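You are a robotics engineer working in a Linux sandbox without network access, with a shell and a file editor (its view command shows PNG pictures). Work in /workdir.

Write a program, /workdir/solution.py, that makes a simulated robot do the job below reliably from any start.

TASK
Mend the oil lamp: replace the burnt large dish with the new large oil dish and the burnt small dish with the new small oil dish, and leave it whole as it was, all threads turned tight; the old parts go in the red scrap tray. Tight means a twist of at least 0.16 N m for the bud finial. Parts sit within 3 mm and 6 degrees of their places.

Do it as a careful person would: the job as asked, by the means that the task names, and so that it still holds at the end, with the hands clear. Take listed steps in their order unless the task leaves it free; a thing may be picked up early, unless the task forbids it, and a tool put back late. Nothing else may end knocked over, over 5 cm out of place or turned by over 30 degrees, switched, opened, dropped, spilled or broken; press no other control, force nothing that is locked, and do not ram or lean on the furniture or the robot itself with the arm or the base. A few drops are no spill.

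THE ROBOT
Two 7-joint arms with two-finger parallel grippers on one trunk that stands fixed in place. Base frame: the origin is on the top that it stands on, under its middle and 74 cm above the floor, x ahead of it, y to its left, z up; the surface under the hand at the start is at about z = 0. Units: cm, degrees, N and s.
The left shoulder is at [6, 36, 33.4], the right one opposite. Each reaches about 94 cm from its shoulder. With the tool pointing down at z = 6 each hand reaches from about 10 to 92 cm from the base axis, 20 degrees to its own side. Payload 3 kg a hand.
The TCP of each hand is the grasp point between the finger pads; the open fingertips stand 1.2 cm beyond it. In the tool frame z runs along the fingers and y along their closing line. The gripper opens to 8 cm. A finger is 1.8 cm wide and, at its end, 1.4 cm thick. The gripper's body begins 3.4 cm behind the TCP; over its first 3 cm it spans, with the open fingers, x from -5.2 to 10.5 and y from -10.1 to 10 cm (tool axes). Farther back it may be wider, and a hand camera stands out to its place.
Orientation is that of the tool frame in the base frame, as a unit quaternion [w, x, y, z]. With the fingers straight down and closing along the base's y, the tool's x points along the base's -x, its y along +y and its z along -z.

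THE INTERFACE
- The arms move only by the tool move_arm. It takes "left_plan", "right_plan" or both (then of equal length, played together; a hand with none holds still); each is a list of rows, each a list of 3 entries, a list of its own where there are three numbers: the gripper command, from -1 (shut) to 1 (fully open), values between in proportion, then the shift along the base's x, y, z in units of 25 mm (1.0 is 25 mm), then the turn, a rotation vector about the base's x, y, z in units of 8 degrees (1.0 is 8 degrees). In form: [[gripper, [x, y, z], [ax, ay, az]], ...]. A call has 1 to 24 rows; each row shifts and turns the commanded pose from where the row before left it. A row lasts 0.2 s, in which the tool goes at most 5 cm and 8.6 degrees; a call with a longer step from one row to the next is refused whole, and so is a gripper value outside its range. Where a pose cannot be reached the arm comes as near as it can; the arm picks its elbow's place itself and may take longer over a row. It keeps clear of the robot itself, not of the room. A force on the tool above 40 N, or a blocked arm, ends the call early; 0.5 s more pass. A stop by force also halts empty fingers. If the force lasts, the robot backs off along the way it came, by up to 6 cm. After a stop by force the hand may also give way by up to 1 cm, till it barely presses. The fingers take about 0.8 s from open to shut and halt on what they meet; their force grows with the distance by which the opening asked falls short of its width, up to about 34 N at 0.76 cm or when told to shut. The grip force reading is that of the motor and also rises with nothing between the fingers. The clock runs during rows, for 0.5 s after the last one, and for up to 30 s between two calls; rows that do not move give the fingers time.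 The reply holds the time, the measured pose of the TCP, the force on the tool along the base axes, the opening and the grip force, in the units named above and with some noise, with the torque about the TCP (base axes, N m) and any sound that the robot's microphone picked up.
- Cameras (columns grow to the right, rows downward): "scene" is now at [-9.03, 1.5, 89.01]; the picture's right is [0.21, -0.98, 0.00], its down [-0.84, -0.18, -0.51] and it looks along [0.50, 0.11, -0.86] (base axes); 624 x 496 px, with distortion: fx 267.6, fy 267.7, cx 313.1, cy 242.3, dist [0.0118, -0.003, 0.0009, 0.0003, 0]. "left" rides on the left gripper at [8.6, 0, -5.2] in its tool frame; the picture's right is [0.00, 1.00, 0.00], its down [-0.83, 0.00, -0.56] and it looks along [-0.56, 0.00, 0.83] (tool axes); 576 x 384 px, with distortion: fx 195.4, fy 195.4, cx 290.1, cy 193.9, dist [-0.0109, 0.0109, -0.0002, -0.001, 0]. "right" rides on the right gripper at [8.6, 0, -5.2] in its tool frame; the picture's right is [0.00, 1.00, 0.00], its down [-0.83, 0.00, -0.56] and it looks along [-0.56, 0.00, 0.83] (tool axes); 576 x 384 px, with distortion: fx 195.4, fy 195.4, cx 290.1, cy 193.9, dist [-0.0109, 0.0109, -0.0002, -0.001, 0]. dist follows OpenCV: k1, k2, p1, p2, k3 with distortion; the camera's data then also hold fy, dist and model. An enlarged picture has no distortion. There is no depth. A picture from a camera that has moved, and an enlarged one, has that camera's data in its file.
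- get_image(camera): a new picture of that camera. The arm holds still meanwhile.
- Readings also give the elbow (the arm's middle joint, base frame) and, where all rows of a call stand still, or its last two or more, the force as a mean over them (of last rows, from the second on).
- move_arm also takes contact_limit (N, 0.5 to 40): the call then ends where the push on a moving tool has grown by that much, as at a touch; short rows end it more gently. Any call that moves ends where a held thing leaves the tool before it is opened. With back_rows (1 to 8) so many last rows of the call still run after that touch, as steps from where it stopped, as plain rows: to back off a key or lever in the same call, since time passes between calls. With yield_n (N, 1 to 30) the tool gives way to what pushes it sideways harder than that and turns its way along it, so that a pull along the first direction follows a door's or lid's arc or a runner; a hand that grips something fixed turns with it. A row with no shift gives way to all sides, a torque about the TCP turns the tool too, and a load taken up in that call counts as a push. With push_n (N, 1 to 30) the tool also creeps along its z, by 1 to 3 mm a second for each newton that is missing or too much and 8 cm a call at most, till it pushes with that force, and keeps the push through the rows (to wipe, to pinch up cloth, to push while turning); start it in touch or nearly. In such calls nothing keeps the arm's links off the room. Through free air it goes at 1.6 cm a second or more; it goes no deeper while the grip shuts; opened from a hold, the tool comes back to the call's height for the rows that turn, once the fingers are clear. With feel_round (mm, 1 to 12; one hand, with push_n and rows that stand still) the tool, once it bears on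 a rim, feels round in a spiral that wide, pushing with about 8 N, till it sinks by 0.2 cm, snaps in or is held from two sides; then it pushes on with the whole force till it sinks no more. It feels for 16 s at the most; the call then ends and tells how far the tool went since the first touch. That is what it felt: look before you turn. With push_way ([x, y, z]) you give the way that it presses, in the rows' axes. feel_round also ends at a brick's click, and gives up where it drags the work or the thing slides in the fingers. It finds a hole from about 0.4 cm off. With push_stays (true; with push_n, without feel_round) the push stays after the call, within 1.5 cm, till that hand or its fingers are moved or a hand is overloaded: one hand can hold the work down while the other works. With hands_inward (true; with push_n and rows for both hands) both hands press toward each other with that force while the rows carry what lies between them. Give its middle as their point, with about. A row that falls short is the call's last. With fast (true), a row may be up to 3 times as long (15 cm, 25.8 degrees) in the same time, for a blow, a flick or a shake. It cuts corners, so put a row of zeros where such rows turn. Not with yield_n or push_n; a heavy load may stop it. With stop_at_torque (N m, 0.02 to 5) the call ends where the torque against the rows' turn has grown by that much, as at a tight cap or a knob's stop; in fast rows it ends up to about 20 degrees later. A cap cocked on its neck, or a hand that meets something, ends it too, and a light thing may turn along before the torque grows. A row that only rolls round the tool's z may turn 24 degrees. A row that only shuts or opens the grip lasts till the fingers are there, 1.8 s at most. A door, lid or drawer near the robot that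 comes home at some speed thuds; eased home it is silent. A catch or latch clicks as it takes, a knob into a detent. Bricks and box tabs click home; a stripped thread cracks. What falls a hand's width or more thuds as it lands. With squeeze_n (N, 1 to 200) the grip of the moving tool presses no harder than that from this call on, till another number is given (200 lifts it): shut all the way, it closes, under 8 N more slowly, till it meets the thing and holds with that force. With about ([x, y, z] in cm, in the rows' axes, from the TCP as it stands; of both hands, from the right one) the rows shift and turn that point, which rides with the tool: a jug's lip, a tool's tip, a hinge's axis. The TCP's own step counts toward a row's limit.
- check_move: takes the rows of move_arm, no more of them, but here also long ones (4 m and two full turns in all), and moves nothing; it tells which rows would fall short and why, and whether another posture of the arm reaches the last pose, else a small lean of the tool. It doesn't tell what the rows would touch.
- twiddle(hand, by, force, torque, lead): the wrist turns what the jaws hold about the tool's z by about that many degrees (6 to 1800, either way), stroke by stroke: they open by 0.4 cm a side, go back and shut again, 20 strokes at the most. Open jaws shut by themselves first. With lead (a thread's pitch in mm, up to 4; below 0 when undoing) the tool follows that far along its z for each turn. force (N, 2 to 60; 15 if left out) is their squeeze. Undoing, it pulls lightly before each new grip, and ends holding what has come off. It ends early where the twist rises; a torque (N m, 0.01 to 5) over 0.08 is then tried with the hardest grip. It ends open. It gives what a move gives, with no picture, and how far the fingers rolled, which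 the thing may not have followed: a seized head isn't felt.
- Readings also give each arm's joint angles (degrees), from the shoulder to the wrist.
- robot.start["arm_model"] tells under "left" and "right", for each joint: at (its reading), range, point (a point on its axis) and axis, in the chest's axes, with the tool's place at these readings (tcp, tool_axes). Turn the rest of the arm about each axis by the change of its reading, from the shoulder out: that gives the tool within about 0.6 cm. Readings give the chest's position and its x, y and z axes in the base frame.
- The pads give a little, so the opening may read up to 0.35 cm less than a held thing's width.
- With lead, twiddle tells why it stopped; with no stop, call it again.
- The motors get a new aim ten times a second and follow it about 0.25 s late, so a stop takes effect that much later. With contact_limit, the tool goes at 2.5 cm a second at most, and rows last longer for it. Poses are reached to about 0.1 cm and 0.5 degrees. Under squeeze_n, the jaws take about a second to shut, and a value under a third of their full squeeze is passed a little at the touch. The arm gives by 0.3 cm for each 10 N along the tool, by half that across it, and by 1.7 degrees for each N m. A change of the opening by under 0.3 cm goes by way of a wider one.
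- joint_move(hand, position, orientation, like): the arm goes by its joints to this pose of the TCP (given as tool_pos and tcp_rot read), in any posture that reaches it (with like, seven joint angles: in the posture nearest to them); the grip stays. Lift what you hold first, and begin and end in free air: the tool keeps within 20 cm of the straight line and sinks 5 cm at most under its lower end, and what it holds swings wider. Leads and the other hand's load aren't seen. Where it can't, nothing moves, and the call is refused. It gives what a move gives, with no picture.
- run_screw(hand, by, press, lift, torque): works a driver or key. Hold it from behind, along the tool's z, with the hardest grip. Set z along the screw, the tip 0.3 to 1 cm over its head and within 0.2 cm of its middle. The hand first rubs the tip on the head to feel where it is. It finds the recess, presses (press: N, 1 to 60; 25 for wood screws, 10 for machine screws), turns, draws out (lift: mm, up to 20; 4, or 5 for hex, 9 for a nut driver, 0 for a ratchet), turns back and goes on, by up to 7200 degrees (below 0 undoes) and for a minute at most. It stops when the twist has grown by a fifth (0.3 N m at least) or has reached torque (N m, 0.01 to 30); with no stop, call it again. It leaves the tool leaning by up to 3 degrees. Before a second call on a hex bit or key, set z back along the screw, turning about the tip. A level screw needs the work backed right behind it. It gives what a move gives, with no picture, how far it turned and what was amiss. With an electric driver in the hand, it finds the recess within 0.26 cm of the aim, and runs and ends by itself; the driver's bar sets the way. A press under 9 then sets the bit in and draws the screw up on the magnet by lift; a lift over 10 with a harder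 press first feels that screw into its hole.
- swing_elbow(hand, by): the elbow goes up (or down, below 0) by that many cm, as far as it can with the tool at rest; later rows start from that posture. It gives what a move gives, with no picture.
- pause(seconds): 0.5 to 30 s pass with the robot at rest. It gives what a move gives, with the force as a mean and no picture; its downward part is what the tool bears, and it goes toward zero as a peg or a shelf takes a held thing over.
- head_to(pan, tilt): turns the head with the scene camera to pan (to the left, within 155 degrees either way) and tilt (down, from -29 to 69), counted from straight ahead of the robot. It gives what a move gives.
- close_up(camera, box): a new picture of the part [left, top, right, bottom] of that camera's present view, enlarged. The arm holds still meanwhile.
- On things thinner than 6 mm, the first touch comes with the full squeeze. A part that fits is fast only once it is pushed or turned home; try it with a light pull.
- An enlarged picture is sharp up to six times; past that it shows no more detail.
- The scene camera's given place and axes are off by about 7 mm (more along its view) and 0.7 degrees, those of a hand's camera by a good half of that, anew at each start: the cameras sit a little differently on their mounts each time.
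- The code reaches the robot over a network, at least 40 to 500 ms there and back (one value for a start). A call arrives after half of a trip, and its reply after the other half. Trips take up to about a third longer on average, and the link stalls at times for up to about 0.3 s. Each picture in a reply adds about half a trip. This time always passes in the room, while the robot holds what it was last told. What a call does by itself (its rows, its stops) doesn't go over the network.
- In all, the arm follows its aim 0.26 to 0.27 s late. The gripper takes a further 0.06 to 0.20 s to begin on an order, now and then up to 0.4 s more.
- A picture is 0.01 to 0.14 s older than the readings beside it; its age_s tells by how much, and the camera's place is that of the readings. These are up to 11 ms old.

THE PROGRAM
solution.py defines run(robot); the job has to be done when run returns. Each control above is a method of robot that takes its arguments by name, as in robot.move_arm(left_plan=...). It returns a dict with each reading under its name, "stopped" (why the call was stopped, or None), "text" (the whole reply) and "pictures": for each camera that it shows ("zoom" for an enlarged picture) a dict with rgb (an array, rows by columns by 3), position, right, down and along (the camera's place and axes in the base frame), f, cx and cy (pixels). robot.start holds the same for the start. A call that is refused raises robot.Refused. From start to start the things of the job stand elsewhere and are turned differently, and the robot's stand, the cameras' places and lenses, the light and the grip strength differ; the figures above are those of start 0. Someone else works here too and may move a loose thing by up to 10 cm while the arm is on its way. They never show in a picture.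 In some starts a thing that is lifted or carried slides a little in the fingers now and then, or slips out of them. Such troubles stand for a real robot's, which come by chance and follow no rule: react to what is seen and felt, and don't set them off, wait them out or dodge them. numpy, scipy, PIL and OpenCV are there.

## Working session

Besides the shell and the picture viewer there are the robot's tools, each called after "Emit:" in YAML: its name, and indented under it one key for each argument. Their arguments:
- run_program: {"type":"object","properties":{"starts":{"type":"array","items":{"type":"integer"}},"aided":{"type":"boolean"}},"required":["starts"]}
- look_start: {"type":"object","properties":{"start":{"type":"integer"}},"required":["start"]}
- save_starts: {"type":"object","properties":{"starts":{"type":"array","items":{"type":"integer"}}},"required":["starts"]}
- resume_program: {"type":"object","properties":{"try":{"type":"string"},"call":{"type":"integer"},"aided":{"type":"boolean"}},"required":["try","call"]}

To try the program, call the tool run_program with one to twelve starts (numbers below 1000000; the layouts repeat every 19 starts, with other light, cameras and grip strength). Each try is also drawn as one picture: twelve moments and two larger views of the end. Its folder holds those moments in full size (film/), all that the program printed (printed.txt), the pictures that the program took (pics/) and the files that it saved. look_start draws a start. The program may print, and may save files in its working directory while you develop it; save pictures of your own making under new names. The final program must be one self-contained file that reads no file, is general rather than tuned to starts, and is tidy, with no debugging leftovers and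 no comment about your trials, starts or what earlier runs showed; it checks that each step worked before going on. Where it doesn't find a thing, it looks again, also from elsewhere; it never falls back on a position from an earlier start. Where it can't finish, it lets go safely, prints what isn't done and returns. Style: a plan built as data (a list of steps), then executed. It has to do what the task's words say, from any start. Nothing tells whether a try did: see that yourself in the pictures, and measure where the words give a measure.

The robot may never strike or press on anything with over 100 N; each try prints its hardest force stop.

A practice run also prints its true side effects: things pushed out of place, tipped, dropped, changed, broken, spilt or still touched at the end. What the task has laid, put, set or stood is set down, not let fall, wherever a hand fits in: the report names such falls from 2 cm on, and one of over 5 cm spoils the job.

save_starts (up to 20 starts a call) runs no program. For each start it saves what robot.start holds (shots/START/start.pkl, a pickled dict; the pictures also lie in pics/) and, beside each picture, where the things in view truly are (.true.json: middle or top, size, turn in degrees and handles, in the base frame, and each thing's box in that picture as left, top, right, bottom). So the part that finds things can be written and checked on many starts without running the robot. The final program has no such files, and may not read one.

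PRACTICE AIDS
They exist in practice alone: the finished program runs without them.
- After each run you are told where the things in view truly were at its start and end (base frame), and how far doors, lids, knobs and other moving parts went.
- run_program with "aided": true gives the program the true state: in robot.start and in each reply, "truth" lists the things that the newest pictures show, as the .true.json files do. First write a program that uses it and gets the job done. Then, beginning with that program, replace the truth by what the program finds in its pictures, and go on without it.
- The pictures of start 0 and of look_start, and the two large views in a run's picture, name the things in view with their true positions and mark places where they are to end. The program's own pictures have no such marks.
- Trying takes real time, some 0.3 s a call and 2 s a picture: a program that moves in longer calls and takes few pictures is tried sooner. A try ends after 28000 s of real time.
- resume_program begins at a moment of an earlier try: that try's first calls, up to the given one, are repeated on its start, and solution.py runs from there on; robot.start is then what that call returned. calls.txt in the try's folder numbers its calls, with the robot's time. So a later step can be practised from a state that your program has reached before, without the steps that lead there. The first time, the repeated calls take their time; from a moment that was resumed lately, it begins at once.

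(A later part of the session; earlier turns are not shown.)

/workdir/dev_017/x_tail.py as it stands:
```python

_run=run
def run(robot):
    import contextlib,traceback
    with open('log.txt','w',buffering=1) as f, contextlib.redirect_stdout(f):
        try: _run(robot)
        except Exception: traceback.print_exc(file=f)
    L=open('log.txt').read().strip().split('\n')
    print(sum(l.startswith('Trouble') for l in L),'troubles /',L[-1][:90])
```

Emit:
run_program:
  starts: [1012,1013,1014,1015,1016,1017,1018,1019,1020,1021,1022,1023]

```text
start 1012: the program ran to its end; ended at 686 s after 387 calls; force stops 0; side effects: none; picture: runs/039_start1012/film.png
truly, at the start (base frame, cm): oil lamp foot middle [20.6, -15.4, 5.7], turned -61.0 degrees; large oil dish middle [30.4, -33.1, 1.0], turned -91.0 degrees; lamp stem middle [20.6, -15.4, 7.5], turned -61.0 degrees; small oil dish middle [13.7, 2.4, 1.0], turned 108.0 degrees; bud finial middle [20.6, -15.4, 13.5], turned -61.0 degrees; burnt large dish middle [20.3, -15.5, 5.4], turned -61.0 degrees; burnt small dish middle [20.4, -15.5, 11.3], turned -61.0 degrees; scrap top [24.0, -56.0, 0.4], turned -90.0 degrees; leaflet middle [52.4, -30.4, 13.3], turned -88.0 degrees; red scrap tray middle [24.0, -56.0, 1.1], turned -90.0 degrees
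truly, at the end (base frame, cm): oil lamp foot middle [20.6, -15.4, 5.7], turned -61.0 degrees; large oil dish middle [20.5, -15.1, 5.4], turned -133.0 degrees; small oil dish middle [20.9, -15.4, 11.3], turned 83.0 degrees; bud finial middle [20.6, -15.4, 13.5], turned 144.0 degrees; burnt large dish middle [29.4, -53.6, 1.4], turned 171.0 degrees; scrap top [24.0, -56.0, 0.4], turned -90.0 degrees; red scrap tray middle [24.0, -56.0, 1.1], turned -90.0 degrees; leaflet middle [52.4, -30.4, 13.3], turned -88.0 degrees
The lamp is mended.

start 1013: the program ran to its end; ended at 605 s after 341 calls; force stops 0; side effects: none; picture: runs/039_start1013/film.png
truly, at the start (base frame, cm): oil lamp foot middle [32.3, -22.9, 5.7], turned -100.0 degrees; large oil dish middle [15.1, -9.7, 1.0], turned -59.0 degrees; lamp stem middle [32.3, -22.9, 7.5], turned -100.0 degrees; small oil dish middle [27.8, 8.5, 1.0], turned -84.0 degrees; bud finial middle [32.3, -22.9, 13.5], turned -100.0 degrees; burnt large dish middle [32.0, -22.8, 5.4], turned -100.0 degrees; burnt small dish middle [32.1, -22.8, 11.3], turned -100.0 degrees; scrap top [56.6, -36.8, 0.4], turned -45.0 degrees; leaflet middle [62.3, -0.5, 13.3], turned -47.0 degrees
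truly, at the end (base frame, cm): oil lamp foot middle [32.4, -22.6, 5.7], turned -98.0 degrees; large oil dish middle [32.0, -22.5, 5.4], turned -101.0 degrees; lamp stem middle [32.4, -22.6, 7.5], turned -68.0 degrees; small oil dish middle [32.3, -22.7, 11.3], turned -28.0 degrees; bud finial middle [32.4, -22.6, 13.5], turned -67.0 degrees; burnt large dish middle [58.5, -31.5, 1.4], turned -126.0 degrees; burnt small dish middle [54.2, -44.1, 1.4], turned -96.0 degrees; scrap top [56.6, -36.8, 0.4], turned -45.0 degrees
The lamp is mended.

start 1014: the program ran to its end; ended at 774 s after 415 calls; force stops 0; side effects: none; picture: runs/039_start1014/film.png
truly, at the start (base frame, cm): oil lamp foot middle [32.6, -19.5, 5.7], turned -155.0 degrees; large oil dish middle [38.2, 25.2, 1.0], turned -81.0 degrees; lamp stem middle [32.6, -19.5, 7.5], turned -155.0 degrees; small oil dish middle [20.4, 17.1, 1.0], turned 127.0 degrees; bud finial middle [32.6, -19.5, 13.5], turned -155.0 degrees; burnt large dish middle [32.5, -19.2, 5.4], turned -155.0 degrees; burnt small dish middle [32.5, -19.3, 11.3], turned -155.0 degrees; scrap top [34.0, -46.0, 0.4], turned -90.0 degrees; leaflet middle [56.4, -8.6, 13.3], turned -99.0 degrees; red scrap tray middle [34.0, -46.0, 1.1], turned -90.0 degrees
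truly, at the end (base frame, cm): oil lamp foot middle [32.6, -19.4, 5.7], turned -155.0 degrees; large oil dish middle [32.5, -19.8, 5.4], turned -12.0 degrees; lamp stem middle [32.5, -19.3, 7.5], turned -156.0 degrees; small oil dish middle [32.4, -19.2, 11.3], turned -155.0 degrees; bud finial middle [32.6, -19.4, 13.5], turned -62.0 degrees; burnt large dish middle [39.4, -44.3, 1.4], turned 39.0 degrees; burnt small dish middle [27.6, -49.6, 1.4], turned 128.0 degrees; scrap top [34.0, -46.0, 0.4], turned -90.0 degrees; red scrap tray middle [34.0, -46.0, 1.1], turned -90.0 degrees
The lamp is mended.

start 1015: the program ran to its end; ended at 613 s after 341 calls; force stops 0; side effects: none; picture: runs/039_start1015/film.png
truly, at the start (base frame, cm): oil lamp foot middle [28.8, -21.3, 5.7], turned -60.0 degrees; large oil dish middle [13.0, -12.5, 1.0], turned 142.0 degrees; lamp stem middle [28.8, -21.3, 7.5], turned -60.0 degrees; small oil dish middle [27.5, 6.5, 1.0], turned 141.0 degrees; bud finial middle [28.8, -21.3, 13.5], turned -60.0 degrees; burnt large dish middle [28.5, -21.4, 5.4], turned -60.0 degrees; burnt small dish middle [28.6, -21.4, 11.3], turned -60.0 degrees; scrap top [56.6, -36.8, 0.4], turned -45.0 degrees; leaflet middle [59.3, -2.3, 13.3], turned -48.0 degrees; red scrap tray middle [56.6, -36.8, 1.1], turned -45.0 degrees
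truly, at the end (base frame, cm): oil lamp foot middle [28.8, -21.3, 5.7], turned -60.0 degrees; large oil dish middle [28.9, -21.1, 5.4], turned 156.0 degrees; small oil dish middle [29.1, -21.4, 11.3], turned 84.0 degrees; bud finial middle [28.8, -21.3, 13.5], turned 88.0 degrees; burnt large dish middle [58.6, -31.5, 1.4], turned -144.0 degrees; burnt small dish middle [51.7, -41.7, 1.4], turned -52.0 degrees; scrap top [56.6, -36.8, 0.4], turned -45.0 degrees; red scrap tray middle [56.6, -36.8, 1.1], turned -45.0 degrees
The lamp is mended.

start 1016: the program ran to its end; ended at 410 s after 280 calls; force stops 0; side effects: none; picture: runs/039_start1016/film.png
truly, at the start (base frame, cm): oil lamp foot middle [35.2, -21.1, 5.7], turned -84.0 degrees; large oil dish middle [51.3, 13.2, 1.0], turned 160.0 degrees; lamp stem middle [35.2, -21.1, 7.5], turned -84.0 degrees; small oil dish middle [42.0, 28.9, 1.0], turned -147.0 degrees; bud finial middle [35.2, -21.1, 13.5], turned -84.0 degrees; burnt large dish middle [34.9, -21.1, 5.4], turned -84.0 degrees; burnt small dish middle [35.0, -21.1, 11.3], turned -84.0 degrees; scrap top [34.0, -46.0, 0.4], turned -90.0 degrees; leaflet middle [61.4, -26.2, 13.3], turned -85.0 degrees; red scrap tray middle [34.0, -46.0, 1.1], turned -90.0 degrees
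truly, at the end (base frame, cm): oil lamp foot middle [35.2, -21.0, 5.7], turned -84.0 degrees; large oil dish middle [35.1, -21.3, 5.4], turned -13.0 degrees; lamp stem middle [39.1, -3.1, 2.8], turned 126.0 degrees; small oil dish middle [42.0, 28.9, 1.0], turned -147.0 degrees; burnt large dish middle [29.3, -45.5, 1.4], turned -174.0 degrees; burnt small dish middle [41.7, -46.0, 1.4], turned -84.0 degrees; scrap top [34.0, -46.0, 0.4], turned -90.0 degrees; red scrap tray middle [34.0, -46.0, 1.1], turned -90.0 degrees; leaflet middle [61.4, -26.2, 13.3], turned -85.0 degrees
Trouble: the left hand did not arrive: out of reach
Trouble: the left hand did not arrive: out of reach
Trouble: the left hand did not arrive: out of reach
Trouble: the left hand did not arrive: out of reach
Trouble: the left hand did not arrive: out of reach
Trouble: the left hand did not arrive: out of reach
Trouble: the left hand did not arrive: out of reach
Trouble: the left hand did not arrive: out of reach
Trouble: the left hand did not arrive: out of reach
Trouble: the left hand did not arrive: out of reach
Trouble: the left hand did not arrive: out of reach
Trouble: the left hand did not arrive: out of reach
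Trouble: the left hand did not arrive: out of reach
Trouble: the left hand did not arrive: out of reach
Trouble: the left hand did not arrive: out of reach
Trouble: the left hand did not arrive: out of reach
Not done: fit the stem; fit the new small dish; screw the finial on tight; check the tray and draw the hands back

start 1017: the program ran to its end; ended at 630 s after 368 calls; force stops 0; side effects: none; picture: runs/039_start1017/film.png
truly, at the start (base frame, cm): oil lamp foot middle [19.3, -10.0, 5.7], turned -85.0 degrees; large oil dish middle [18.4, 11.6, 1.0], turned -69.0 degrees; small oil dish middle [29.6, 35.1, 1.0], turned -119.0 degrees; bud finial middle [19.3, -10.0, 13.5], turned -85.0 degrees; burnt large dish middle [19.0, -10.0, 5.4], turned -85.0 degrees; burnt small dish middle [19.0, -10.0, 11.3], turned -85.0 degrees; scrap top [34.0, -36.0, 0.4], turned -90.0 degrees; leaflet middle [61.6, 0.6, 13.3], turned -73.0 degrees; red scrap tray middle [34.0, -36.0, 1.1], turned -90.0 degrees
truly, at the end (base frame, cm): oil lamp foot middle [19.3, -10.0, 5.7], turned -85.0 degrees; large oil dish middle [19.1, -10.4, 5.4], turned -13.0 degrees; small oil dish middle [19.3, -10.3, 11.3], turned -12.0 degrees; bud finial middle [19.3, -10.0, 13.5], turned -57.0 degrees; burnt large dish middle [39.0, -38.3, 1.4], turned -9.0 degrees; burnt small dish middle [27.0, -32.1, 1.4], turned -84.0 degrees; scrap top [34.0, -36.0, 0.4], turned -90.0 degrees; red scrap tray middle [34.0, -36.0, 1.1], turned -90.0 degrees
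The lamp is mended.

start 1018: the program ran to its end; ended at 564 s after 337 calls; force stops 0; side effects: none; picture: runs/039_start1018/film.png
truly, at the start (base frame, cm): oil lamp foot middle [46.7, -17.5, 5.7], turned -119.0 degrees; large oil dish middle [51.2, 8.9, 1.0], turned 109.0 degrees; lamp stem middle [46.7, -17.5, 7.5], turned -119.0 degrees; small oil dish middle [36.2, 30.0, 1.0], turned -91.0 degrees; bud finial middle [46.7, -17.5, 13.5], turned -119.0 degrees; burnt large dish middle [46.4, -17.4, 5.4], turned -119.0 degrees; burnt small dish middle [46.5, -17.4, 11.3], turned -119.0 degrees; scrap top [39.0, -51.0, 0.4], turned -90.0 degrees; leaflet middle [69.6, -29.7, 13.3], turned -96.0 degrees; red scrap tray middle [39.0, -51.0, 1.1], turned -90.0 degrees
truly, at the end (base frame, cm): oil lamp foot middle [46.7, -17.6, 5.7], turned -119.0 degrees; large oil dish middle [47.1, -17.5, 5.4], turned 97.0 degrees; lamp stem middle [46.7, -17.6, 7.5], turned -123.0 degrees; small oil dish middle [46.5, -17.7, 11.3], turned -48.0 degrees; bud finial middle [46.7, -17.6, 13.5], turned 4.0 degrees; burnt large dish middle [44.5, -50.8, 1.4], turned -156.0 degrees; burnt small dish middle [31.8, -47.5, 1.4], turned -51.0 degrees; scrap top [39.0, -51.0, 0.4], turned -90.0 degrees; red scrap tray middle [39.0, -51.0, 1.1], turned -90.0 degrees
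The lamp is mended.

start 1019: the program ran to its end; ended at 648 s after 333 calls; force stops 0; side effects: none; picture: runs/039_start1019/film.png
truly, at the start (base frame, cm): oil lamp foot middle [50.9, 13.3, 5.7], turned -100.0 degrees; large oil dish middle [19.9, 10.4, 1.0], turned 17.0 degrees; lamp stem middle [50.9, 13.3, 7.5], turned -100.0 degrees; small oil dish middle [34.8, 42.4, 1.0], turned -32.0 degrees; bud finial middle [50.9, 13.3, 13.5], turned -100.0 degrees; burnt large dish middle [50.6, 13.4, 5.4], turned -100.0 degrees; burnt small dish middle [50.7, 13.3, 11.3], turned -100.0 degrees; scrap top [39.0, -21.0, 0.4], turned -90.0 degrees; leaflet middle [69.7, 9.4, 13.3], turned -91.0 degrees
truly, at the end (base frame, cm): oil lamp foot middle [50.9, 13.3, 5.7], turned -100.0 degrees; large oil dish middle [51.2, 13.5, 5.4], turned 116.0 degrees; lamp stem middle [50.9, 13.3, 7.5], turned -96.0 degrees; small oil dish middle [50.7, 13.2, 11.3], turned -28.0 degrees; bud finial middle [50.9, 13.3, 13.5], turned 19.0 degrees; burnt large dish middle [43.7, -21.1, 1.4], turned -96.0 degrees; burnt small dish middle [31.8, -24.3, 1.4], turned -126.0 degrees; scrap top [39.0, -21.0, 0.4], turned -90.0 degrees; red scrap tray middle [39.0, -21.0, 1.1], turned -90.0 degrees
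The lamp is mended.

start 1020: the program ran to its end; ended at 589 s after 359 calls; force stops 0; side effects: none; picture: runs/039_start1020/film.png
truly, at the start (base frame, cm): oil lamp foot middle [39.7, -9.9, 5.7], turned -14.0 degrees; large oil dish middle [20.0, -15.8, 1.0], turned -46.0 degrees; lamp stem middle [39.7, -9.9, 7.5], turned -14.0 degrees; small oil dish middle [16.7, 12.2, 1.0], turned -98.0 degrees; bud finial middle [39.7, -9.9, 13.5], turned -14.0 degrees; burnt large dish middle [39.6, -10.2, 5.4], turned -14.0 degrees; burnt small dish middle [39.7, -10.1, 11.3], turned -14.0 degrees; scrap top [56.6, -36.8, 0.4], turned -45.0 degrees; leaflet middle [55.9, 4.9, 13.3], turned -46.0 degrees; red scrap tray middle [56.6, -36.8, 1.1], turned -45.0 degrees
truly, at the end (base frame, cm): oil lamp foot middle [39.7, -9.8, 5.7], turned -14.0 degrees; large oil dish middle [39.5, -9.5, 5.4], turned -158.0 degrees; lamp stem middle [39.6, -9.8, 7.5], turned -73.0 degrees; small oil dish middle [39.5, -9.9, 11.3], turned -86.0 degrees; bud finial middle [39.7, -9.8, 13.5], turned 45.0 degrees; burnt large dish middle [59.4, -33.0, 1.4], turned -57.0 degrees; burnt small dish middle [48.8, -39.4, 1.4], turned 2.0 degrees; scrap top [56.6, -36.8, 0.4], turned -45.0 degrees; leaflet middle [55.9, 4.9, 13.3], turned -46.0 degrees
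The lamp is mended.

start 1021: the program ran to its end; ended at 630 s after 397 calls; force stops 0; side effects: none; picture: runs/039_start1021/film.png
truly, at the start (base frame, cm): oil lamp foot middle [39.9, -32.4, 5.7], turned -81.0 degrees; large oil dish middle [24.6, -14.8, 1.0], turned 174.0 degrees; lamp stem middle [39.9, -32.4, 7.5], turned -81.0 degrees; small oil dish middle [17.2, 6.6, 1.0], turned 40.0 degrees; bud finial middle [39.9, -32.4, 13.5], turned -81.0 degrees; burnt large dish middle [39.6, -32.4, 5.4], turned -81.0 degrees; burnt small dish middle [39.7, -32.4, 11.3], turned -81.0 degrees; scrap top [34.0, -56.0, 0.4], turned -90.0 degrees; leaflet middle [58.6, -31.5, 13.3], turned -89.0 degrees; red scrap tray middle [34.0, -56.0, 1.1], turned -90.0 degrees
truly, at the end (base frame, cm): oil lamp foot middle [39.9, -32.3, 5.7], turned -81.0 degrees; large oil dish middle [39.8, -32.0, 5.4], turned -153.0 degrees; lamp stem middle [39.9, -32.3, 7.5], turned -88.0 degrees; small oil dish middle [40.1, -32.2, 11.3], turned 134.0 degrees; bud finial middle [39.9, -32.3, 13.5], turned 12.0 degrees; burnt large dish middle [39.3, -56.1, 1.4], turned -68.0 degrees; burnt small dish middle [27.1, -52.7, 1.4], turned -54.0 degrees; scrap top [34.0, -56.0, 0.4], turned -90.0 degrees; red scrap tray middle [34.0, -56.0, 1.1], turned -90.0 degrees
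Trouble: the new small dish slipped out of the left hand
The lamp is mended.

start 1022: the program ran to its end; ended at 754 s after 424 calls; force stops 0; side effects: none; picture: runs/039_start1022/film.png
truly, at the start (base frame, cm): oil lamp foot middle [25.4, -27.2, 5.7], turned -52.0 degrees; large oil dish middle [19.8, -4.4, 1.0], turned 29.0 degrees; lamp stem middle [25.4, -27.2, 7.5], turned -52.0 degrees; small oil dish middle [37.5, 22.9, 1.0], turned -161.0 degrees; bud finial middle [25.4, -27.2, 13.5], turned -52.0 degrees; burnt large dish middle [25.1, -27.4, 5.4], turned -52.0 degrees; burnt small dish middle [25.2, -27.4, 11.3], turned -52.0 degrees; scrap top [34.0, -56.0, 0.4], turned -90.0 degrees; leaflet middle [55.6, -22.7, 13.3], turned -95.0 degrees; red scrap tray middle [34.0, -56.0, 1.1], turned -90.0 degrees
truly, at the end (base frame, cm): oil lamp foot middle [25.3, -27.2, 5.7], turned -52.0 degrees; large oil dish middle [25.5, -27.5, 5.4], turned 20.0 degrees; lamp stem middle [25.4, -27.2, 7.5], turned -128.0 degrees; small oil dish middle [25.1, -27.1, 11.3], turned -124.0 degrees; bud finial middle [25.3, -27.2, 13.5], turned 68.0 degrees; burnt large dish middle [38.8, -56.0, 1.4], turned -144.0 degrees; burnt small dish middle [27.1, -60.1, 1.4], turned 156.0 degrees; scrap top [34.0, -56.0, 0.4], turned -90.0 degrees; red scrap tray middle [34.0, -56.0, 1.1], turned -90.0 degrees
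Trouble: the new small dish slipped out of the left hand
The lamp is mended.

start 1023: the program ran to its end; ended at 973 s after 644 calls; force stops 0; side effects: none; picture: runs/039_start1023/film.png
truly, at the start (base frame, cm): oil lamp foot middle [21.3, -31.3, 5.7], turned -107.0 degrees; large oil dish middle [16.1, -10.5, 1.0], turned -29.0 degrees; lamp stem middle [21.3, -31.3, 7.5], turned -107.0 degrees; small oil dish middle [17.2, 8.2, 1.0], turned -49.0 degrees; bud finial middle [21.3, -31.3, 13.5], turned -107.0 degrees; burnt large dish middle [21.0, -31.2, 5.4], turned -107.0 degrees; burnt small dish middle [21.1, -31.2, 11.3], turned -107.0 degrees; leaflet middle [57.5, -33.6, 13.3], turned -89.0 degrees
truly, at the end (base frame, cm): oil lamp foot middle [21.3, -31.2, 5.7], turned -107.0 degrees; large oil dish middle [21.2, -31.5, 5.4], turned -35.0 degrees; lamp stem middle [21.4, -31.2, 7.5], turned 162.0 degrees; small oil dish middle [21.2, -31.5, 11.3], turned -35.0 degrees; bud finial middle [21.3, -31.2, 13.5], turned -106.0 degrees; burnt large dish middle [29.1, -53.8, 1.4], turned -171.0 degrees; burnt small dish middle [17.4, -59.8, 1.4], turned 135.0 degrees; red scrap tray middle [24.0, -56.0, 1.1], turned -90.0 degrees
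Trouble: the burnt small dish slipped out of the right hand
The lamp is mended.
```

View /workdir/runs/039_start1016/film.png

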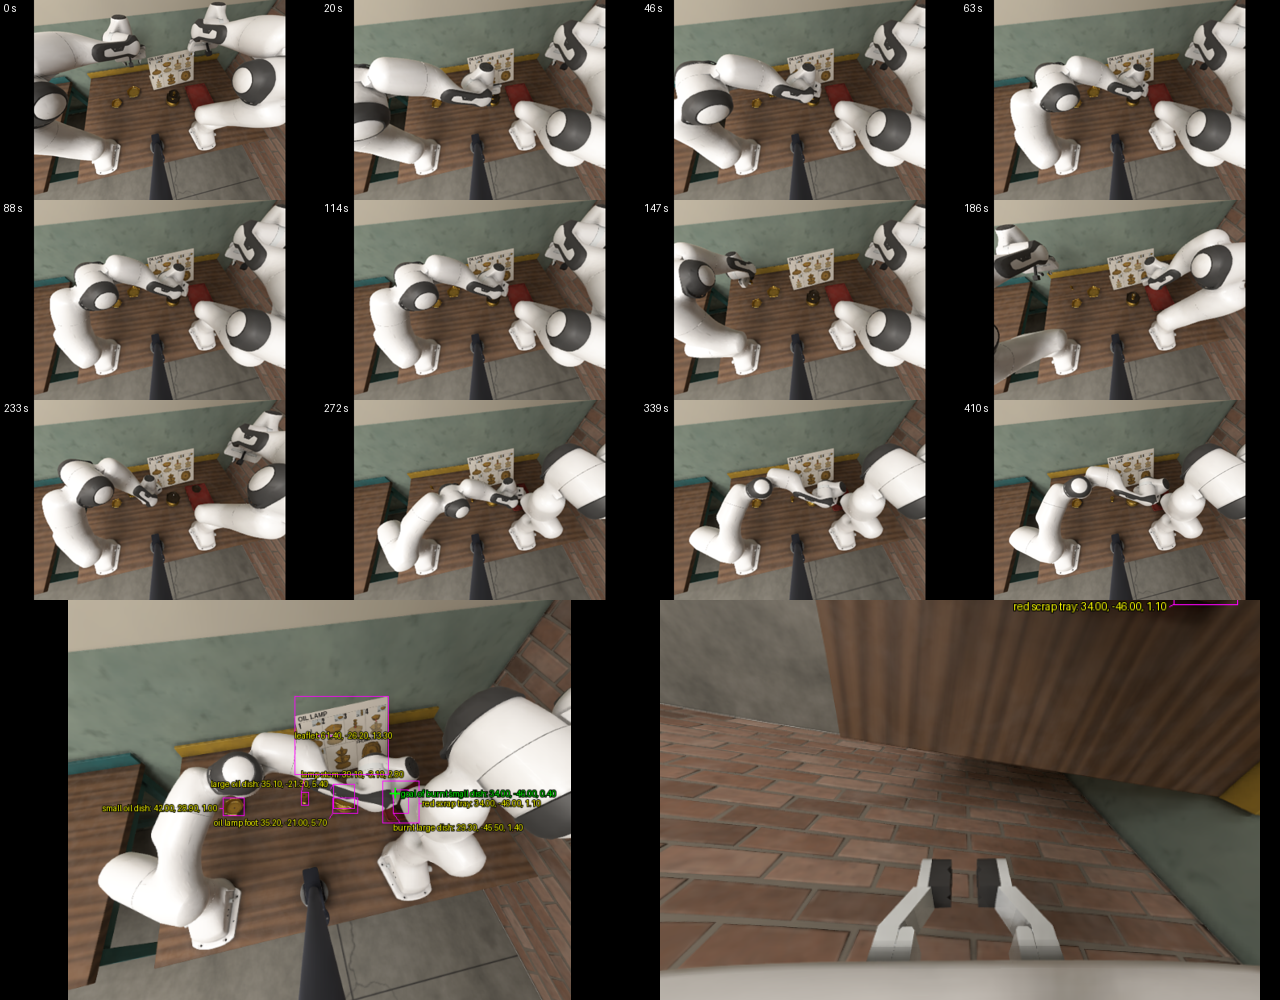

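```bash
cd /workdir && cp solution.py dev/final_v2.py && ls runs/039_start1016 && tail -n 75 runs/039_start1016/calls.txt | cut -c1-260
```

```text
calls.txt
film
film.png
pics
printed.txt
solution.py
183 292.9 s move_arm
184 294.7 s move_arm
185 295.7 s move_arm
186 296.7 s move_arm
187 297.7 s move_arm
188 298.8 s move_arm
189 299.8 s move_arm
190 301.4 s move_arm
191 301.5 s close_up
192 303.9 s move_arm
193 306.1 s move_arm
194 307.4 s joint_move
195 309.6 s move_arm
196 313.8 s move_arm
197 315.2 s move_arm
198 316.7 s joint_move
199 318.2 s joint_move
200 320.6 s move_arm
201 320.7 s close_up
202 321.0 s close_up
203 321.3 s close_up
204 322.2 s move_arm
205 323.0 s move_arm
206 323.8 s move_arm
207 324.6 s move_arm
208 325.4 s move_arm
209 327.3 s move_arm
210 328.5 s move_arm
211 329.3 s move_arm
212 331.1 s move_arm
213 332.4 s move_arm
214 333.6 s move_arm
215 334.4 s move_arm
216 338.9 s move_arm
217 339.9 s move_arm
218 341.5 s move_arm
219 341.6 s close_up
220 343.4 s move_arm
221 344.2 s move_arm
222 349.6 s move_arm
223 350.4 s move_arm
224 355.6 s move_arm
225 356.5 s move_arm
226 362.0 s move_arm
227 362.8 s move_arm
228 368.1 s move_arm
229 368.9 s move_arm
230 374.6 s move_arm
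231 375.4 s move_arm
232 381.6 s move_arm
233 382.4 s move_arm
234 388.2 s move_arm
235 389.0 s move_arm
236 390.5 s move_arm
237 391.3 s move_arm
238 392.1 s move_arm
239 393.1 s move_arm
240 393.9 s move_arm
241 394.7 s move_arm
242 395.9 s move_arm
243 396.7 s move_arm
244 397.5 s move_arm
245 398.5 s move_arm
246 399.3 s move_arm
247 400.1 s move_arm
248 401.1 s move_arm
249 401.9 s move_arm
250 402.8 s move_arm
251 403.9 s move_arm
252 404.8 s move_arm
253 405.6 s move_arm
254 406.6 s move_arm
255 407.4 s move_arm
256 408.2 s move_arm
257 409.5 s move_arm
```

```bash
cd /workdir && sed -n 520,720p solution.py
```

```text
            gaps.append(np.max([out, up - LEAFLET_HALF[0], np.abs(along) - LEAFLET_HALF[1]], 0) - 2.5)
        if self.tray is not None:
            local = carry(inverse(self.tray), points)
            from_rim = (np.abs(local[..., :2]) - TRAY_HALF + 0.15).max(-1)
            gaps.append(np.hypot(from_rim, np.maximum(local[..., 2] - TRAY_HEIGHT + 0.2, 0)) - 0.7)
        for part in self.known():
            if part not in ignored:
                local = carry(inverse(part.pose), points)
                gaps += [outside_cylinder(local, *size) - 0.8 for size in part.shape.bulk]
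        return (np.min(gaps, 0) - balls[..., 3]).min(-1)

    def comfort(self, arm, poses, opening=None, ignored=(), idle=None, loaded=False):
        """For each tool pose a mark up to 3: below 0 it is out of reach or too near to something."""
        poses = np.asarray(poses)
        links, ease, _ = arm.chain.solve(poses)
        balls = tool_balls(arm.width if opening is None else opening)
        if loaded:
            balls = np.vstack([balls, load_balls(arm.load.shape, arm.hold)])
        hand, forearm = placed_balls(poses, balls), links[:, len(SHOULDER_BALLS):]
        idle = self.other(arm).balls() if idle is None else idle
        yielding = idle - np.outer(np.arange(len(idle)) < 5, [0, 0, 0, ELBOW_GIVE])
        gap = np.minimum(gap_between(hand, idle) - 2.0, gap_between(forearm, yielding))
        room = self.clearance(np.concatenate([hand, forearm], 1), ignored)
        shunned = [0.2 + np.maximum(length(poses[:, :3, 3] - pose[:3, 3]) - 2, 0)
                   + np.maximum(8 * np.abs(poses - pose)[:, :3, :3].max((1, 2)) - 2, 0) for pose in arm.shunned]
        return np.min([room, gap, 0.8 + gap / 6, ease / 6, 6 * over_table(hand), *shunned], 0).clip(None, 3)

    def route(self, arm, goal):
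        """The lowest clear way to a pose: up to a height, across, and down from it."""
        best_mark, best = -0.5, None
        lowest = min(arm.aim[2, 3], goal[2, 3])
        if length(goal[:2, 3] - arm.aim[:2, 3]) > 6:
            lowest = max(lowest, 13)
        allowance = np.minimum(self.comfort(arm, [arm.aim, goal], loaded=arm.load is not None) - 1.0, 0)
        for height in [lowest] + [z for z in (13, 17, 21, 26, 32, 38, 45) if z > lowest + 1]:
            for reach in (None, 48, 39, 32):
                legs = travel(arm.chain, arm.aim, goal, height, reach)
                marks = self.comfort(arm, legs, loaded=arm.load is not None)
                ends = np.exp(-np.arange(len(legs)) / 4)
                mark = (marks - np.minimum(allowance[0] * ends, allowance[1] * ends[::-1])).min()
                if mark > 0.7:
                    return legs
                if mark > best_mark + 0.1:
                    best_mark, best = mark, legs
        return best


def travel(chain, start, goal, height, reach):
    """Poses from start to goal by way of a height: straight across, or round the shoulder at a reach."""
    first, last = (raised(pose, max(0, height - pose[2, 3])) for pose in (start, goal))
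    corners = (np.array([first[:3, 3], last[:3, 3]]) - chain.shoulder) * [1, 1, 0]
    if reach:
        corners = np.insert(corners, 1, ring(reach, 0, np.linspace(*bearing(corners), 7)[1:-1]), 0)
    gone = np.insert(np.cumsum(length(np.diff(corners, axis=0)) + 1e-6), 0, 0)
    spins = chain.spin(start), chain.spin(goal)
    plain = first @ turn(Z, spins[0])
    step, rotation = difference(plain, last @ turn(Z, spins[1]))
    count = int(max(np.hypot(gone[-1], step[2]) / 4.4, (length(rotation) + abs(spins[1] - spins[0])) / 7.8)) + 1
    shares = np.arange(count + 1) / count
    points = np.stack([np.interp(shares * gone[-1], gone, values) for values in corners.T], 1)
    turns = bearing(points) + np.interp(shares, [0, 1], spins - bearing(points[[0, -1]]))
    legs = [nudged(plain, point - points[0] + Z * share * step[2], share * rotation) @ turn(Z, -spin)
            for share, point, spin in zip(shares, points, turns)] + [goal]
    return [pose for a, b in zip([start] + legs, legs) for pose in line(a, b, 4.8, 8.5)]


# ---------------------------------------------------------------- pictures

def camera_pose(data):
    pose = shift(data["position"])
    axes = np.array([data["right"], data["down"], data["along"]]).T
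    pose[:3, :3] = Rotation.from_matrix(axes).as_matrix()
    return pose


def grid(*axes):
    return np.stack(np.meshgrid(*axes, indexing="ij"), -1).reshape(-1, len(axes)).astype(float)


def span(half, step):
    return np.arange(-round(half / step), round(half / step) + 1) * step


class Picture:
    """A picture with the lens and the pose of its camera."""

    def __init__(self, data):
        self.rgb = np.asarray(data["rgb"], np.float32)
        self.pose = camera_pose(data)
        self.focal = np.array([data["f"], data.get("fy", data["f"])])
        self.centre = np.array([data["cx"], data["cy"]])
        self.distortion = data.get("dist")
        self.size = np.array(self.rgb.shape[1::-1])
        self.colours = {}

    def project(self, points, camera=None):
        camera = self.pose if camera is None else camera
        local = (points - camera[:3, 3]) @ camera[:3, :3]
        flat = np.clip(local[..., :2] / np.maximum(local[..., 2:], 1e-3), -4, 4)
        if self.distortion is not None:
            square = (flat ** 2).sum(-1, keepdims=True)
            flat = flat * np.clip(1 + square * (self.distortion[0] + square * self.distortion[1]), 0.8, 1.3)
        return flat * self.focal + self.centre

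    def shows(self, pixels, border=0):
        return np.all((pixels >= border) & (pixels <= self.size - 1 - border), -1)

    def sample(self, layer, pixels):
        index = np.clip(np.rint(pixels).astype(int), 0, self.size - 1)
        return layer[index[..., 1], index[..., 0]] * self.shows(pixels)

    def covered_by(self, hulls):
        layer = np.zeros(self.size[::-1], np.uint8)
        for points in hulls:
            if ((points - self.pose[:3, 3]) @ self.pose[:3, 2]).min() > 0:
                cv2.fillConvexPoly(layer, cv2.convexHull(self.project(points).astype(np.int32)), 1)
        return layer > 0

    def wood_colour(self, logs):
        """The colour of the table top: the warmest of the common tones that are neither red nor yellow."""
        table = self.project(grid(np.arange(0, 56, 0.5), np.arange(-70, 60, 0.5), [0]))
        columns, rows = np.rint(table[self.shows(table)]).astype(int).T
        tones = logs[rows, columns]
        tones = tones[np.abs(tones @ [1, -2, 1]) < 0.17]
        if len(tones) < 50:
            return np.nan
        warmth = tones @ [1, 0, -1]
        return np.median(tones[warmth > np.percentile(warmth, 88) - 0.25], 0)

    def sort_colours(self, robot_balls, known=()):
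        """Make a layer for each colour: 1 where it is, -1 where it is not, 0 behind the robot or known parts."""
        logs = np.log(cv2.GaussianBlur(self.rgb, (0, 0), 0.7) + 6)
        red, green, blue = np.moveaxis(logs - self.wood_colour(logs), -1, 0)
        yellowness, redness = green - blue, red - green
        pale = (redness < -0.13) & (yellowness < 0.1)
        paper = ndimage.binary_opening((green > 0.5) & (yellowness < 0.05) & (redness > -0.255))
        brass = yellowness > 0.33
        glare = (self.rgb[..., :2].min(-1) > 235) & ndimage.binary_fill_holes(
            ndimage.binary_closing(brass, iterations=2))
        around = unit(grid(*[[-1, -0.4, 0.4, 1]] * 3))
        robot = self.covered_by([centre + radius * around for *centre, radius in robot_balls])
        seen = ~(robot & pale & ~glare) & ~self.covered_by([hull for part in known for hull in part.hulls(0.4)])
        layers = {"brass": brass | glare,
                  "red": (redness > 0) & (redness - yellowness > 0.25),
                  "dark": (green < -0.3) & (redness < 0.35) & (yellowness > -0.12),
                  "paper": ndimage.grey_closing(paper & seen, self.size[0] // 22),
                  "wood": (np.abs(redness) < 0.13) & (np.abs(yellowness) < 0.2) & (green > -0.55)}
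        layers["lamp"] = layers["brass"] | layers["dark"]
        self.colours = {name: (2.0 * layer - 1) * seen for name, layer in layers.items()}
        return self

    def colour_at(self, name, points):
        return self.sample(self.colours[name], self.project(points))


# ---------------------------------------------------------------- finding things by colour

# A pattern is a list of (points, colour, weight); a weight below 0 asks that this colour is not seen.

def inner_points(half, height):
    """Points strewn evenly over a rectangle, no two of them in the same row or column."""
    lattice = (np.outer(np.arange(233), [1, 144]) % 233 + 0.5) / 233
    return np.insert((2 * lattice - 1) * half, 2, height, 1)


def frame_points(half, height):
    return np.vstack([grid(span(0.8, 0.4), [-1, 1], [height]), grid([-1, 1], span(0.8, 0.4), [height])]) * [*half, 1]


def part_pattern(part):
    radius = part.shape.rim
    inside = np.vstack([ring(radius - 0.9, 1.6, ROUND), ring(radius / 2, 1.0, ROUND[::2])])
    return [(inside, part.colour, 0.55), (ring(max(radius, 3) + 1.4, 1.4, ROUND), part.colour, -0.3),
            (ring(radius + 2.5, 0.0, ROUND), "paper", -0.15)]


def leaflet_pattern():
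    frame = frame_points(LEAFLET_HALF + 1.0, 0)
    frame = frame[(frame[:, 0] > -1) | (np.abs(frame[:, 1]) < LEAFLET_HALF[1])]     # lower down the back leaf shows
    return [(carry(LEAFLET_FACE, inner_points(LEAFLET_HALF - 0.8, 0)), "paper", 0.55),
            (carry(LEAFLET_FACE, frame), "paper", -0.35), (grid([LEAFLET_FRONT - 1.5], span(18, 6), [0]), "wood", 0.1)]


def tray_pattern():
    return [(inner_points(TRAY_HALF - 0.4, 2.0), "red", 0.85), (frame_points(TRAY_HALF + 0.6, 2.0), "red", -0.15)]


def lamp_pattern():
    dishes = np.vstack([ring(5.0, 6.2, ROUND), ring(3.3, 12.0, ROUND)])
    return [(dishes, "dark", 0.4), (ring(5.3, 0.5, ROUND), "lamp", 0.25),
            (ring(0.4, 14.0, ROUND[::3]), "brass", 0.15), (ring(9.0, 4.0, ROUND), "lamp", -0.2)]


def match(picture, pattern, places):
    """How well a pattern fits at each of the places (x, y, yaw), from -1 to 1."""
    scores = np.zeros(len(places))
    for yaw in np.unique(places[:, 2]):
        chosen = places[:, 2] == yaw
        origins = places[chosen] * [1, 1, 0]
        for points, colour, weight in pattern:
            seen = picture.colour_at(colour, origins[:, None] + carry(turn(Z, yaw), points))
```

```bash
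cd /workdir && cat build.sh && wc -l dev/p*.py && sed -n 1,330p dev/p5_job.py
```

```text
#!/bin/bash
cd /workdir/dev
python3 - <<'P'
parts='p1_base p1b_shapes p2_motion p2b_room p3_coarse p3b_edges p4_eye p5_job'.split()
open('core.py','w').write('\n\n\n'.join(open(p+'.py').read().strip('\n') for p in parts)+'\n')
P
if [ "$1" = final ]; then grep -v '# DEV' core.py > ../solution.py; else cat core.py x_dev.py $1 x_tail.py > ../solution.py; fi
   101 dev/p1_base.py
   152 dev/p1b_shapes.py
   215 dev/p2_motion.py
   121 dev/p2b_room.py
   184 dev/p3_coarse.py
   253 dev/p3b_edges.py
    46 dev/p4_aided.py
    87 dev/p4_eye.py
   785 dev/p5_job.py
  1944 total


# ---------------------------------------------------------------- the job

ENOUGH, BARELY = 0.5, -0.8      # marks of poses: good enough, and usable where nothing else is


@dataclass
class Way:
    """How an arm can take a part: by which grip, with which of its poses, how well, and where the other arm is."""
    arm: Arm
    grip: Grip
    pose: np.ndarray
    mark: float
    idle: np.ndarray


class Job:
    def __init__(self, robot):
        self.robot = robot
        self.arms = [Arm(robot, "left"), Arm(robot, "right")]
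        self.eyes = {arm: Eye(robot, arm) for arm in self.arms}
        self.parts = {part.name: part for part in lamp_parts()}
        self.foot, self.finial = self.parts["foot"], self.parts["finial"]
        self.room = Room(self.arms, list(self.parts.values()))
        self.spouts = None              # the way that the old dishes' spouts pointed
        self.spots = None               # bare places on the table
        self.scene_error = np.zeros(3)
        self.first_pictures = [Picture(robot.start["pictures"][camera]).sort_colours(self.robot_balls())
                               for camera in ("scene", "right")]

    def stack(self):
        return sorted((part for part in self.room.parts if part.place == "lamp"), key=lambda part: part.seat)

    # ------------------------------------------------------------ getting about

    def travel_to(self, arm, goal, insist=True):
        way = self.room.route(arm, goal)
        if way is None and insist:
            self.make_way_for(arm, [arm.aim[:3, 3], goal[:3, 3]])
            way = self.room.route(arm, goal)
        stopped = arm.cross(way + [goal]) if way else "no way is clear"
        if stopped:
            arm.shunned.append(goal)
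            raise Trouble(f"the {arm.name} hand did not arrive: {stopped}")

    def resting_pose(self, idle, places):
        """How an arm keeps out of the way while the other works at these places: pose, balls, shoulder's way."""
        worker = self.room.other(idle)
        shoulder, outward = idle.chain.shoulder * [1, 1, 0], -idle.chain.sense
        places = np.array([*places, (places[0] + worker.chain.shoulder + X * 40) / 2]) * [1, 1, 0]
        nearest = min(places - shoulder, key=length)
        facing = bearing(nearest) + outward * 20 if length(nearest) < 27 else None
        work = np.array([upright(place + Z * z) @ FINGERS_DOWN for place in places for z in (5, 14, 22)])
        links, ease, _ = worker.chain.solve(work)
        busy = np.vstack([links[ease > -90].reshape(-1, 4),
                          [(*place[:2], z, 5.0) for place in places for z in (26, 33, 40, 47)]])
        poses = np.array([upright(shoulder + ring(reach, z, outward * heading), outward * heading) @ FINGERS_DOWN
                          for reach, z in ((42, 36), (36, 36), (31, 42))
                          for heading in range(-30, 81, 10)])
        links, ease, _ = idle.chain.solve(poses, facing)
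        room = np.minimum(self.room.clearance(links[:, len(SHOULDER_BALLS):]),
                          self.room.comfort(idle, poses, idle=np.array([[0, 0, -99.0, 0]])))
        usable = (ease > 0) & (room > 0.25)
        balls = np.concatenate([links, placed_balls(poses, tool_balls(idle.width))], 1)
        poses, balls = np.concatenate([[idle.aim], poses[usable]]), np.concatenate([[idle.balls()], balls[usable]])
        marks = (np.minimum(gap_between(balls[:, len(SHOULDER_BALLS):], busy), 20)
                 - 0.04 * length(poses[:, :3, 3] - idle.aim[:3, 3]))
        marks[0] += 2 if idle.aim[2, 3] > 30 and facing is None else -99
        return poses[marks.argmax()], balls[marks.argmax()], facing

    def make_way_for(self, arm, places):
        idle = self.room.other(arm)
        pose, _, facing = self.resting_pose(idle, places)
        if not np.allclose(pose, idle.aim, atol=0.5):
            self.travel_to(idle, pose, False)
        if facing is not None:
            idle.take_posture(facing)

    def withdraw(self):
        for arm in sorted(self.arms, key=lambda arm: arm.aim[2, 3] > 30):
            arm.opening = 4.0
            pose = self.resting_pose(arm, [(x, 0, 0) for x in (25, 45, 65)])[0]
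            if arm.aim[2, 3] < 30 or self.room.route(arm, pose):
                self.travel_to(arm, pose)

    # ------------------------------------------------------------ looking round

    def align_cameras(self):
        for arm, eye in self.eyes.items():
            arm.set_jaws(8.0)
            if not eye.align():
                self.withdraw()
                raise Trouble(f"the {arm.name} camera does not make out its fingers")

    def robot_balls(self):
        columns = [(*arm.chain.shoulder[:2], z, 8.0) for arm in self.arms for z in (4, 14, 24)]
        return np.vstack([arm.balls() for arm in self.arms] + [columns]) + [0, 0, 0, 2.5]

    def overview(self, arm, known=()):
        return self.eyes[arm].wide().sort_colours(self.robot_balls(), known)

    def overview_of(self, point):
        """A picture of a point of the table and all round it, from high up; None if no hand has room for that."""
        options = [(arm, pose) for arm in self.arms for pose in self.viewpoints(arm, point, (36, 44))
                   if pose[2, 3] > 30]
        if not options:
            return None
        arm, pose = min(options, key=lambda option: self.eyes[option[0]].off_centre(option[1], point))
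        self.make_way_for(arm, [point])
        self.travel_to(arm, pose)
        return self.overview(arm)

    def overviews(self, known=()):
        """Pictures of the table, one after the other: from the head, then from the hands at many places."""
        self.withdraw()
        picture = Picture(self.robot.get_image(camera="scene")["pictures"]["scene"])
        picture.pose[:3, 3] -= self.scene_error
        yield picture.sort_colours(self.robot_balls(), known)
        for heading, facing in ((35, 180), (0, 180), (-35, 0), (-35, 180), (-65, 90), (10, 0)):
            for arm in self.arms:
                outward = -arm.chain.sense
                place = arm.chain.shoulder * [1, 1, 0] + ring(40, 36, outward * heading)
                pose = upright(place, outward * (heading - facing)) @ FINGERS_DOWN
                if self.room.comfort(arm, [pose])[0] > 0.25 and self.room.route(arm, pose):
                    self.travel_to(arm, pose)
                    yield self.overview(arm, known)

    def on_open_table(self, points, margin=4.0):
        free = np.all([points @ way < distance - margin for way, distance in self.room.walls], 0)
        if self.room.leaflet is not None:
            x, y, _ = carry(inverse(self.room.leaflet), points).T
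            free &= (x < LEAFLET_FRONT) | (np.abs(y) > LEAFLET_HALF[1])
        return free

    def note_walls(self, pictures):
        """The back wall, and the side wall, which is beyond the arms and as far off as the back wall is seen to go."""
        back = next(filter(None, map(spot_wall, pictures)), None)
        if back:
            side, balls = np.cross(back[0], Z), self.robot_balls()
            ends = [wall_end(picture, *back) for picture in pictures] + [(balls[:, :3] @ side + balls[:, 3]).max()]
            self.room.walls = [back, (side, max(ends) + 2)]

    def note_places(self, found):
        self.room.leaflet, self.room.tray = found["leaflet"], found["tray"]
        for part in self.room.parts:
            if part.name in found:
                part.pose = found[part.name]
            elif "lamp" in found:
                part.pose = raised(found["lamp"], part.seat)

    def spot(self, picture, name, again=True):
        """The pose of a thing and the picture that shows it, or None. What shows only in part is looked at again."""
        if name == "leaflet":
            pattern, yaws, enough = leaflet_pattern(), bearing(self.room.walls[0][0]) + span(35, 5), 0.68
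        elif name == "tray":
            pattern, yaws, enough = tray_pattern(), range(0, 180, 10), 0.65
        elif name == "lamp":
            pattern, yaws, enough = lamp_pattern(), [0], 0.7
        else:
            pattern, yaws, enough = part_pattern(self.parts[name]), [0], 0.85
        score, pose = spot_pattern(picture, pattern, yaws, self.on_open_table)
        print('   spot', name, round(score, 2), pose[:2, 3], round(bearing(pose[:3, 0])), again)  # DEV
        if score > enough:
            return pose, picture
        picture = self.overview_of(pose[:3, 3]) if again and score > enough - 0.38 else None
        return picture and self.spot(picture, name, False)

    def survey(self):
        """Find the walls, the leaflet, the tray, the lamp, the new dishes and bare places to put things."""
        room, missing = self.room, ["leaflet", "tray", "lamp", "new large dish", "new small dish"]
        found, sources, pictures = {}, {}, []
        self.note_walls(self.first_pictures)
        for picture in self.overviews():
            pictures.append(picture)
            self.note_walls(pictures[:1] + self.first_pictures + pictures[1:])
            for name in missing if room.walls else ():
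                room.leaflet = found.get("leaflet")
                sighting = self.spot(picture, name)
                if sighting:
                    found[name], sources[name] = sighting
            missing = [name for name in missing if name not in found]
            if not missing:
                break
        else:
            raise Trouble("not found: " + ", ".join(missing))
        from_head = [name for name in found if sources[name] is pictures[0]]
        pictures += sources.values()
        self.note_places(found)
        self.calibrate(self.screwing_arm())
        self.spouts = bearing(self.parts["burnt large dish"].pose[:3, 0])
        error = (found.pop("lamp")[:3, 3] - self.foot.pose[:3, 3]) * ("lamp" in from_head)
        self.scene_error = error * (length(error) < 4)
        self.note_places({name: shift(-self.scene_error * (name in from_head)) @ pose for name, pose in found.items()})
        room.walls = [(way, distance - self.scene_error @ way) for way, distance in room.walls]
        spots = grid(np.arange(9, 66, 3), np.arange(-69, 61, 3), [0])
        around = spots[:, None] + np.vstack([ring(3, 0, ROUND), ring(8, 0, ROUND)])
        bare = np.any([picture.colour_at("wood", around) > 0 for picture in pictures], 0).mean(1) > 0.9
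        self.spots = spots[bare & self.on_open_table(spots)]

    def viewpoints(self, arm, point, distances=(20, 28)):
        """The tool poses that the arm can take to look at a point."""
        sights = unit(grid([-0.45, 0, 0.45], [-0.3, 0.05], [1]))
        places = carry(self.eyes[arm].mount, np.vstack([distance * sights for distance in distances]))
        poses = np.array([upright(point, spin) @ FINGERS_DOWN @ shift(-place) for spin in ROUND for place in places])
        idle = self.resting_pose(self.room.other(arm), [point])[1]
        return poses[self.room.comfort(arm, poses, idle=idle) > 0.9]

    def look_round(self, arm, points):
        """Four views of the points, from sides and distances that tell the most about them and the camera."""
        eye, point = self.eyes[arm], (points.min(0) + points.max(0)) / 2
        self.make_way_for(arm, [point])
        poses, chosen, knowledge = self.viewpoints(arm, point), [], np.eye(9) / 30
        if len(poses) < 4:
            raise Trouble(f"the {arm.name} hand has no room to look round")
        axes, sights = (poses @ eye.mount)[:, :3, :3], point - (poses @ eye.mount)[:, :3, 3]
        swings = np.radians(np.cross(axes, sights[..., None], axis=1))
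        terms = np.concatenate([np.broadcast_to(np.eye(3), axes.shape), axes, swings], 2)
        gains = np.swapaxes(terms, 1, 2) @ terms
        for _ in range(4):
            chosen.append(np.linalg.det(knowledge + gains).argmax())
            knowledge += gains[chosen[-1]]
        spins, views = arm.chain.spin(poses[chosen]), []
        for pose in poses[chosen][np.argsort(spins * (spins.mean() - arm.chain.spin(arm.aim)))]:
            self.travel_to(arm, pose)
            arm.rest(1)
            views.append(eye.close(points))
        return views

    def calibrate(self, arm):
        """Look round the lamp, to measure both it and how the hand's camera is turned."""
        parts, eye = self.stack(), self.eyes[arm]
        within = 1.2 if self.foot.measured else 4.0 if self.spouts is None else 11.0
        views = self.look_round(arm, np.vstack([hull for part in parts for hull in part.hulls(0.6 * within)]))
        poses = [part.pose for part in parts]
        error = camera_error(views, parts, within)
        print('   camera', arm.name, *difference(np.eye(4), error), [round(support([view], parts, parts), 2) for view in views])  # DEV
        report(views[0], parts, parts)  # DEV
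        eye.calibrated = sum(support([view], parts, parts) > BORNE_OUT for view in views) >= 3
        for part, pose in zip(parts, poses):
            part.pose, part.measured = (part.pose, True) if eye.calibrated else (pose, False)
        if not eye.calibrated:
            raise Trouble("the views of the lamp do not agree")
        eye.error = eye.error @ error

    def look(self, arm, part):
        """Measure a part, together with the whole lamp if it is on that. Return the view."""
        parts, scene = self.stack() if part.place == "lamp" else [part], self.room.known()
        if arm.load:
            arm.load.pose = arm.pose @ arm.hold
            scene.append(arm.load)
        eye = self.eyes[arm]
        view = eye.measure_loose(part, scene) if part.place == "loose" else eye.measure_standing(parts, scene)
        if view is None or part is not self.foot and support([view], [part], scene) < BORNE_OUT:
            part.place = part.place if part is self.foot else "lost"
            raise Trouble(f"the {part.name} is not where it should be")
        return view

    def note_found(self, part, pose):
        """Note whether a part that was found stands in the tray, on the table or on the lamp, or lies loose."""
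        if part.shape is STEM and lean(pose) > 90:
            pose = pose @ shift(Z * STEM.height) @ turn(X, 180)     # its ends are alike
        position, place, level = pose[:3, 3], "table", 0.0
        if np.all(np.abs(carry(inverse(self.room.tray), position[None])[0, :2]) < TRAY_HALF):
            place, level = "tray", TRAY_FLOOR
        elif length(position[:2] - self.foot.pose[:2, 3]) < 0.3 and not part.shape.rim:
            place, level = "lamp", np.clip(position[2], part.seat, part.seat + THREAD_LENGTH * (part is self.finial))
        part.place, part.pose, part.measured = "loose", pose, True
        if lean(pose) < 4 and abs(position[2] - level) < 0.25:
            part.place, part.pose = place, upright([*position[:2], level], bearing(pose[:3, 0]))
        if part.place == "tray" and any(way.mark > ENOUGH for way in self.ways(part, grips(part.shape), position)):
            part.place = "loose"        # what fell into the tray is set down anew

    def leads(self, part):
        """Places where a lost part may be, each with how far round it to search, the likeliest first."""
        last, known = part.middle(), self.room.known()
        for count, picture in enumerate(self.overviews(known)):
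            score, pose = spot_pattern(picture, part_pattern(part), [0], lambda points: self.on_open_table(points, 0)
                                       & (length(points - last * [1, 1, 0]) < (200 if count else 30)))
            print('   lead', round(score, 2), pose[:2, 3], 'last', last)  # DEV
            if score > 0.6:
                yield pose[:3, 3], 4.8
            if count == 0:
                yield last, 9.0
                yield from ((each.middle(), each.shape.radius + 3) for each in known
                            if each.shape.radius > 3 and length((each.middle() - last)[:2]) < 25)

    def find(self, part):
        """Search for a part that was dropped or moved, and measure how it lies."""
        searched, known = [], self.room.known()
        for point, within in self.leads(part):
            point = point * [1, 1, 0]
            sights = {arm: len(self.viewpoints(arm, point + 3 * Z)) for arm in self.arms}
            arm = max(sights, key=sights.get)
            if sights[arm] < 4 or any(length(point - place) + within < reach + 2 for place, reach in searched):
                continue
            searched.append((point, within))
            places = point + grid(span(within, 0.6), span(within, 0.6), np.arange(0.1, 13, 0.6))
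            borne = [each.shape.distance(carry(inverse(each.pose), places)) < 1.2 for each in known]
            places = places[np.any(borne + [places[:, 2] < 1], 0)]
            views = self.look_round(arm, (places[:, None] + ring(part.shape.radius, 2, ROUND[::3])).reshape(-1, 3))
            guess = replace(part, place="loose", measured=True)
            locate_loose(views, guess, known, places)
            dump_find(views, guess, known, places)  # DEV
            if support(views, [guess], known + [guess]) > BORNE_OUT and all(
                    length(each.middle() - guess.middle()) > 0.3 for each in known):
                self.note_found(part, guess.pose)
                return
        raise Trouble(f"the {part.name} is nowhere to be seen")

    # ------------------------------------------------------------ choosing hand, grip and place

    @staticmethod
    def lift_for(pose):
        """How far a part is lifted from a pose, or held over it: clear of the rod, if it is on the lamp."""
        return max(5.0, ROD_TOP + 2.0 - pose[2, 3]) if pose[2, 3] > 3 else 5.0

    def work_marks(self, arm, part, pose, tools, opening, idle=None, ignored=()):
        """Marks for tool poses that take or set a part at the height of a pose."""
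        ignored = [part, *ignored] + (self.stack() if pose[2, 3] > 3 else [])
        both = np.concatenate([tools, raised(tools, self.lift_for(pose))])
        return self.room.comfort(arm, both, opening, ignored, idle).reshape(2, -1).min(0)

    def ways(self, part, choices, goal):
        """For each arm and each of the grips, the best way to take a part."""
        others = [each for each in self.room.known() if each is not part and part.place == "loose"]
        for arm in self.arms:
            idle = self.resting_pose(self.room.other(arm), [part.pose[:3, 3], goal])[1]
            for grip in choices:
                tools = part.pose @ grip.poses
```

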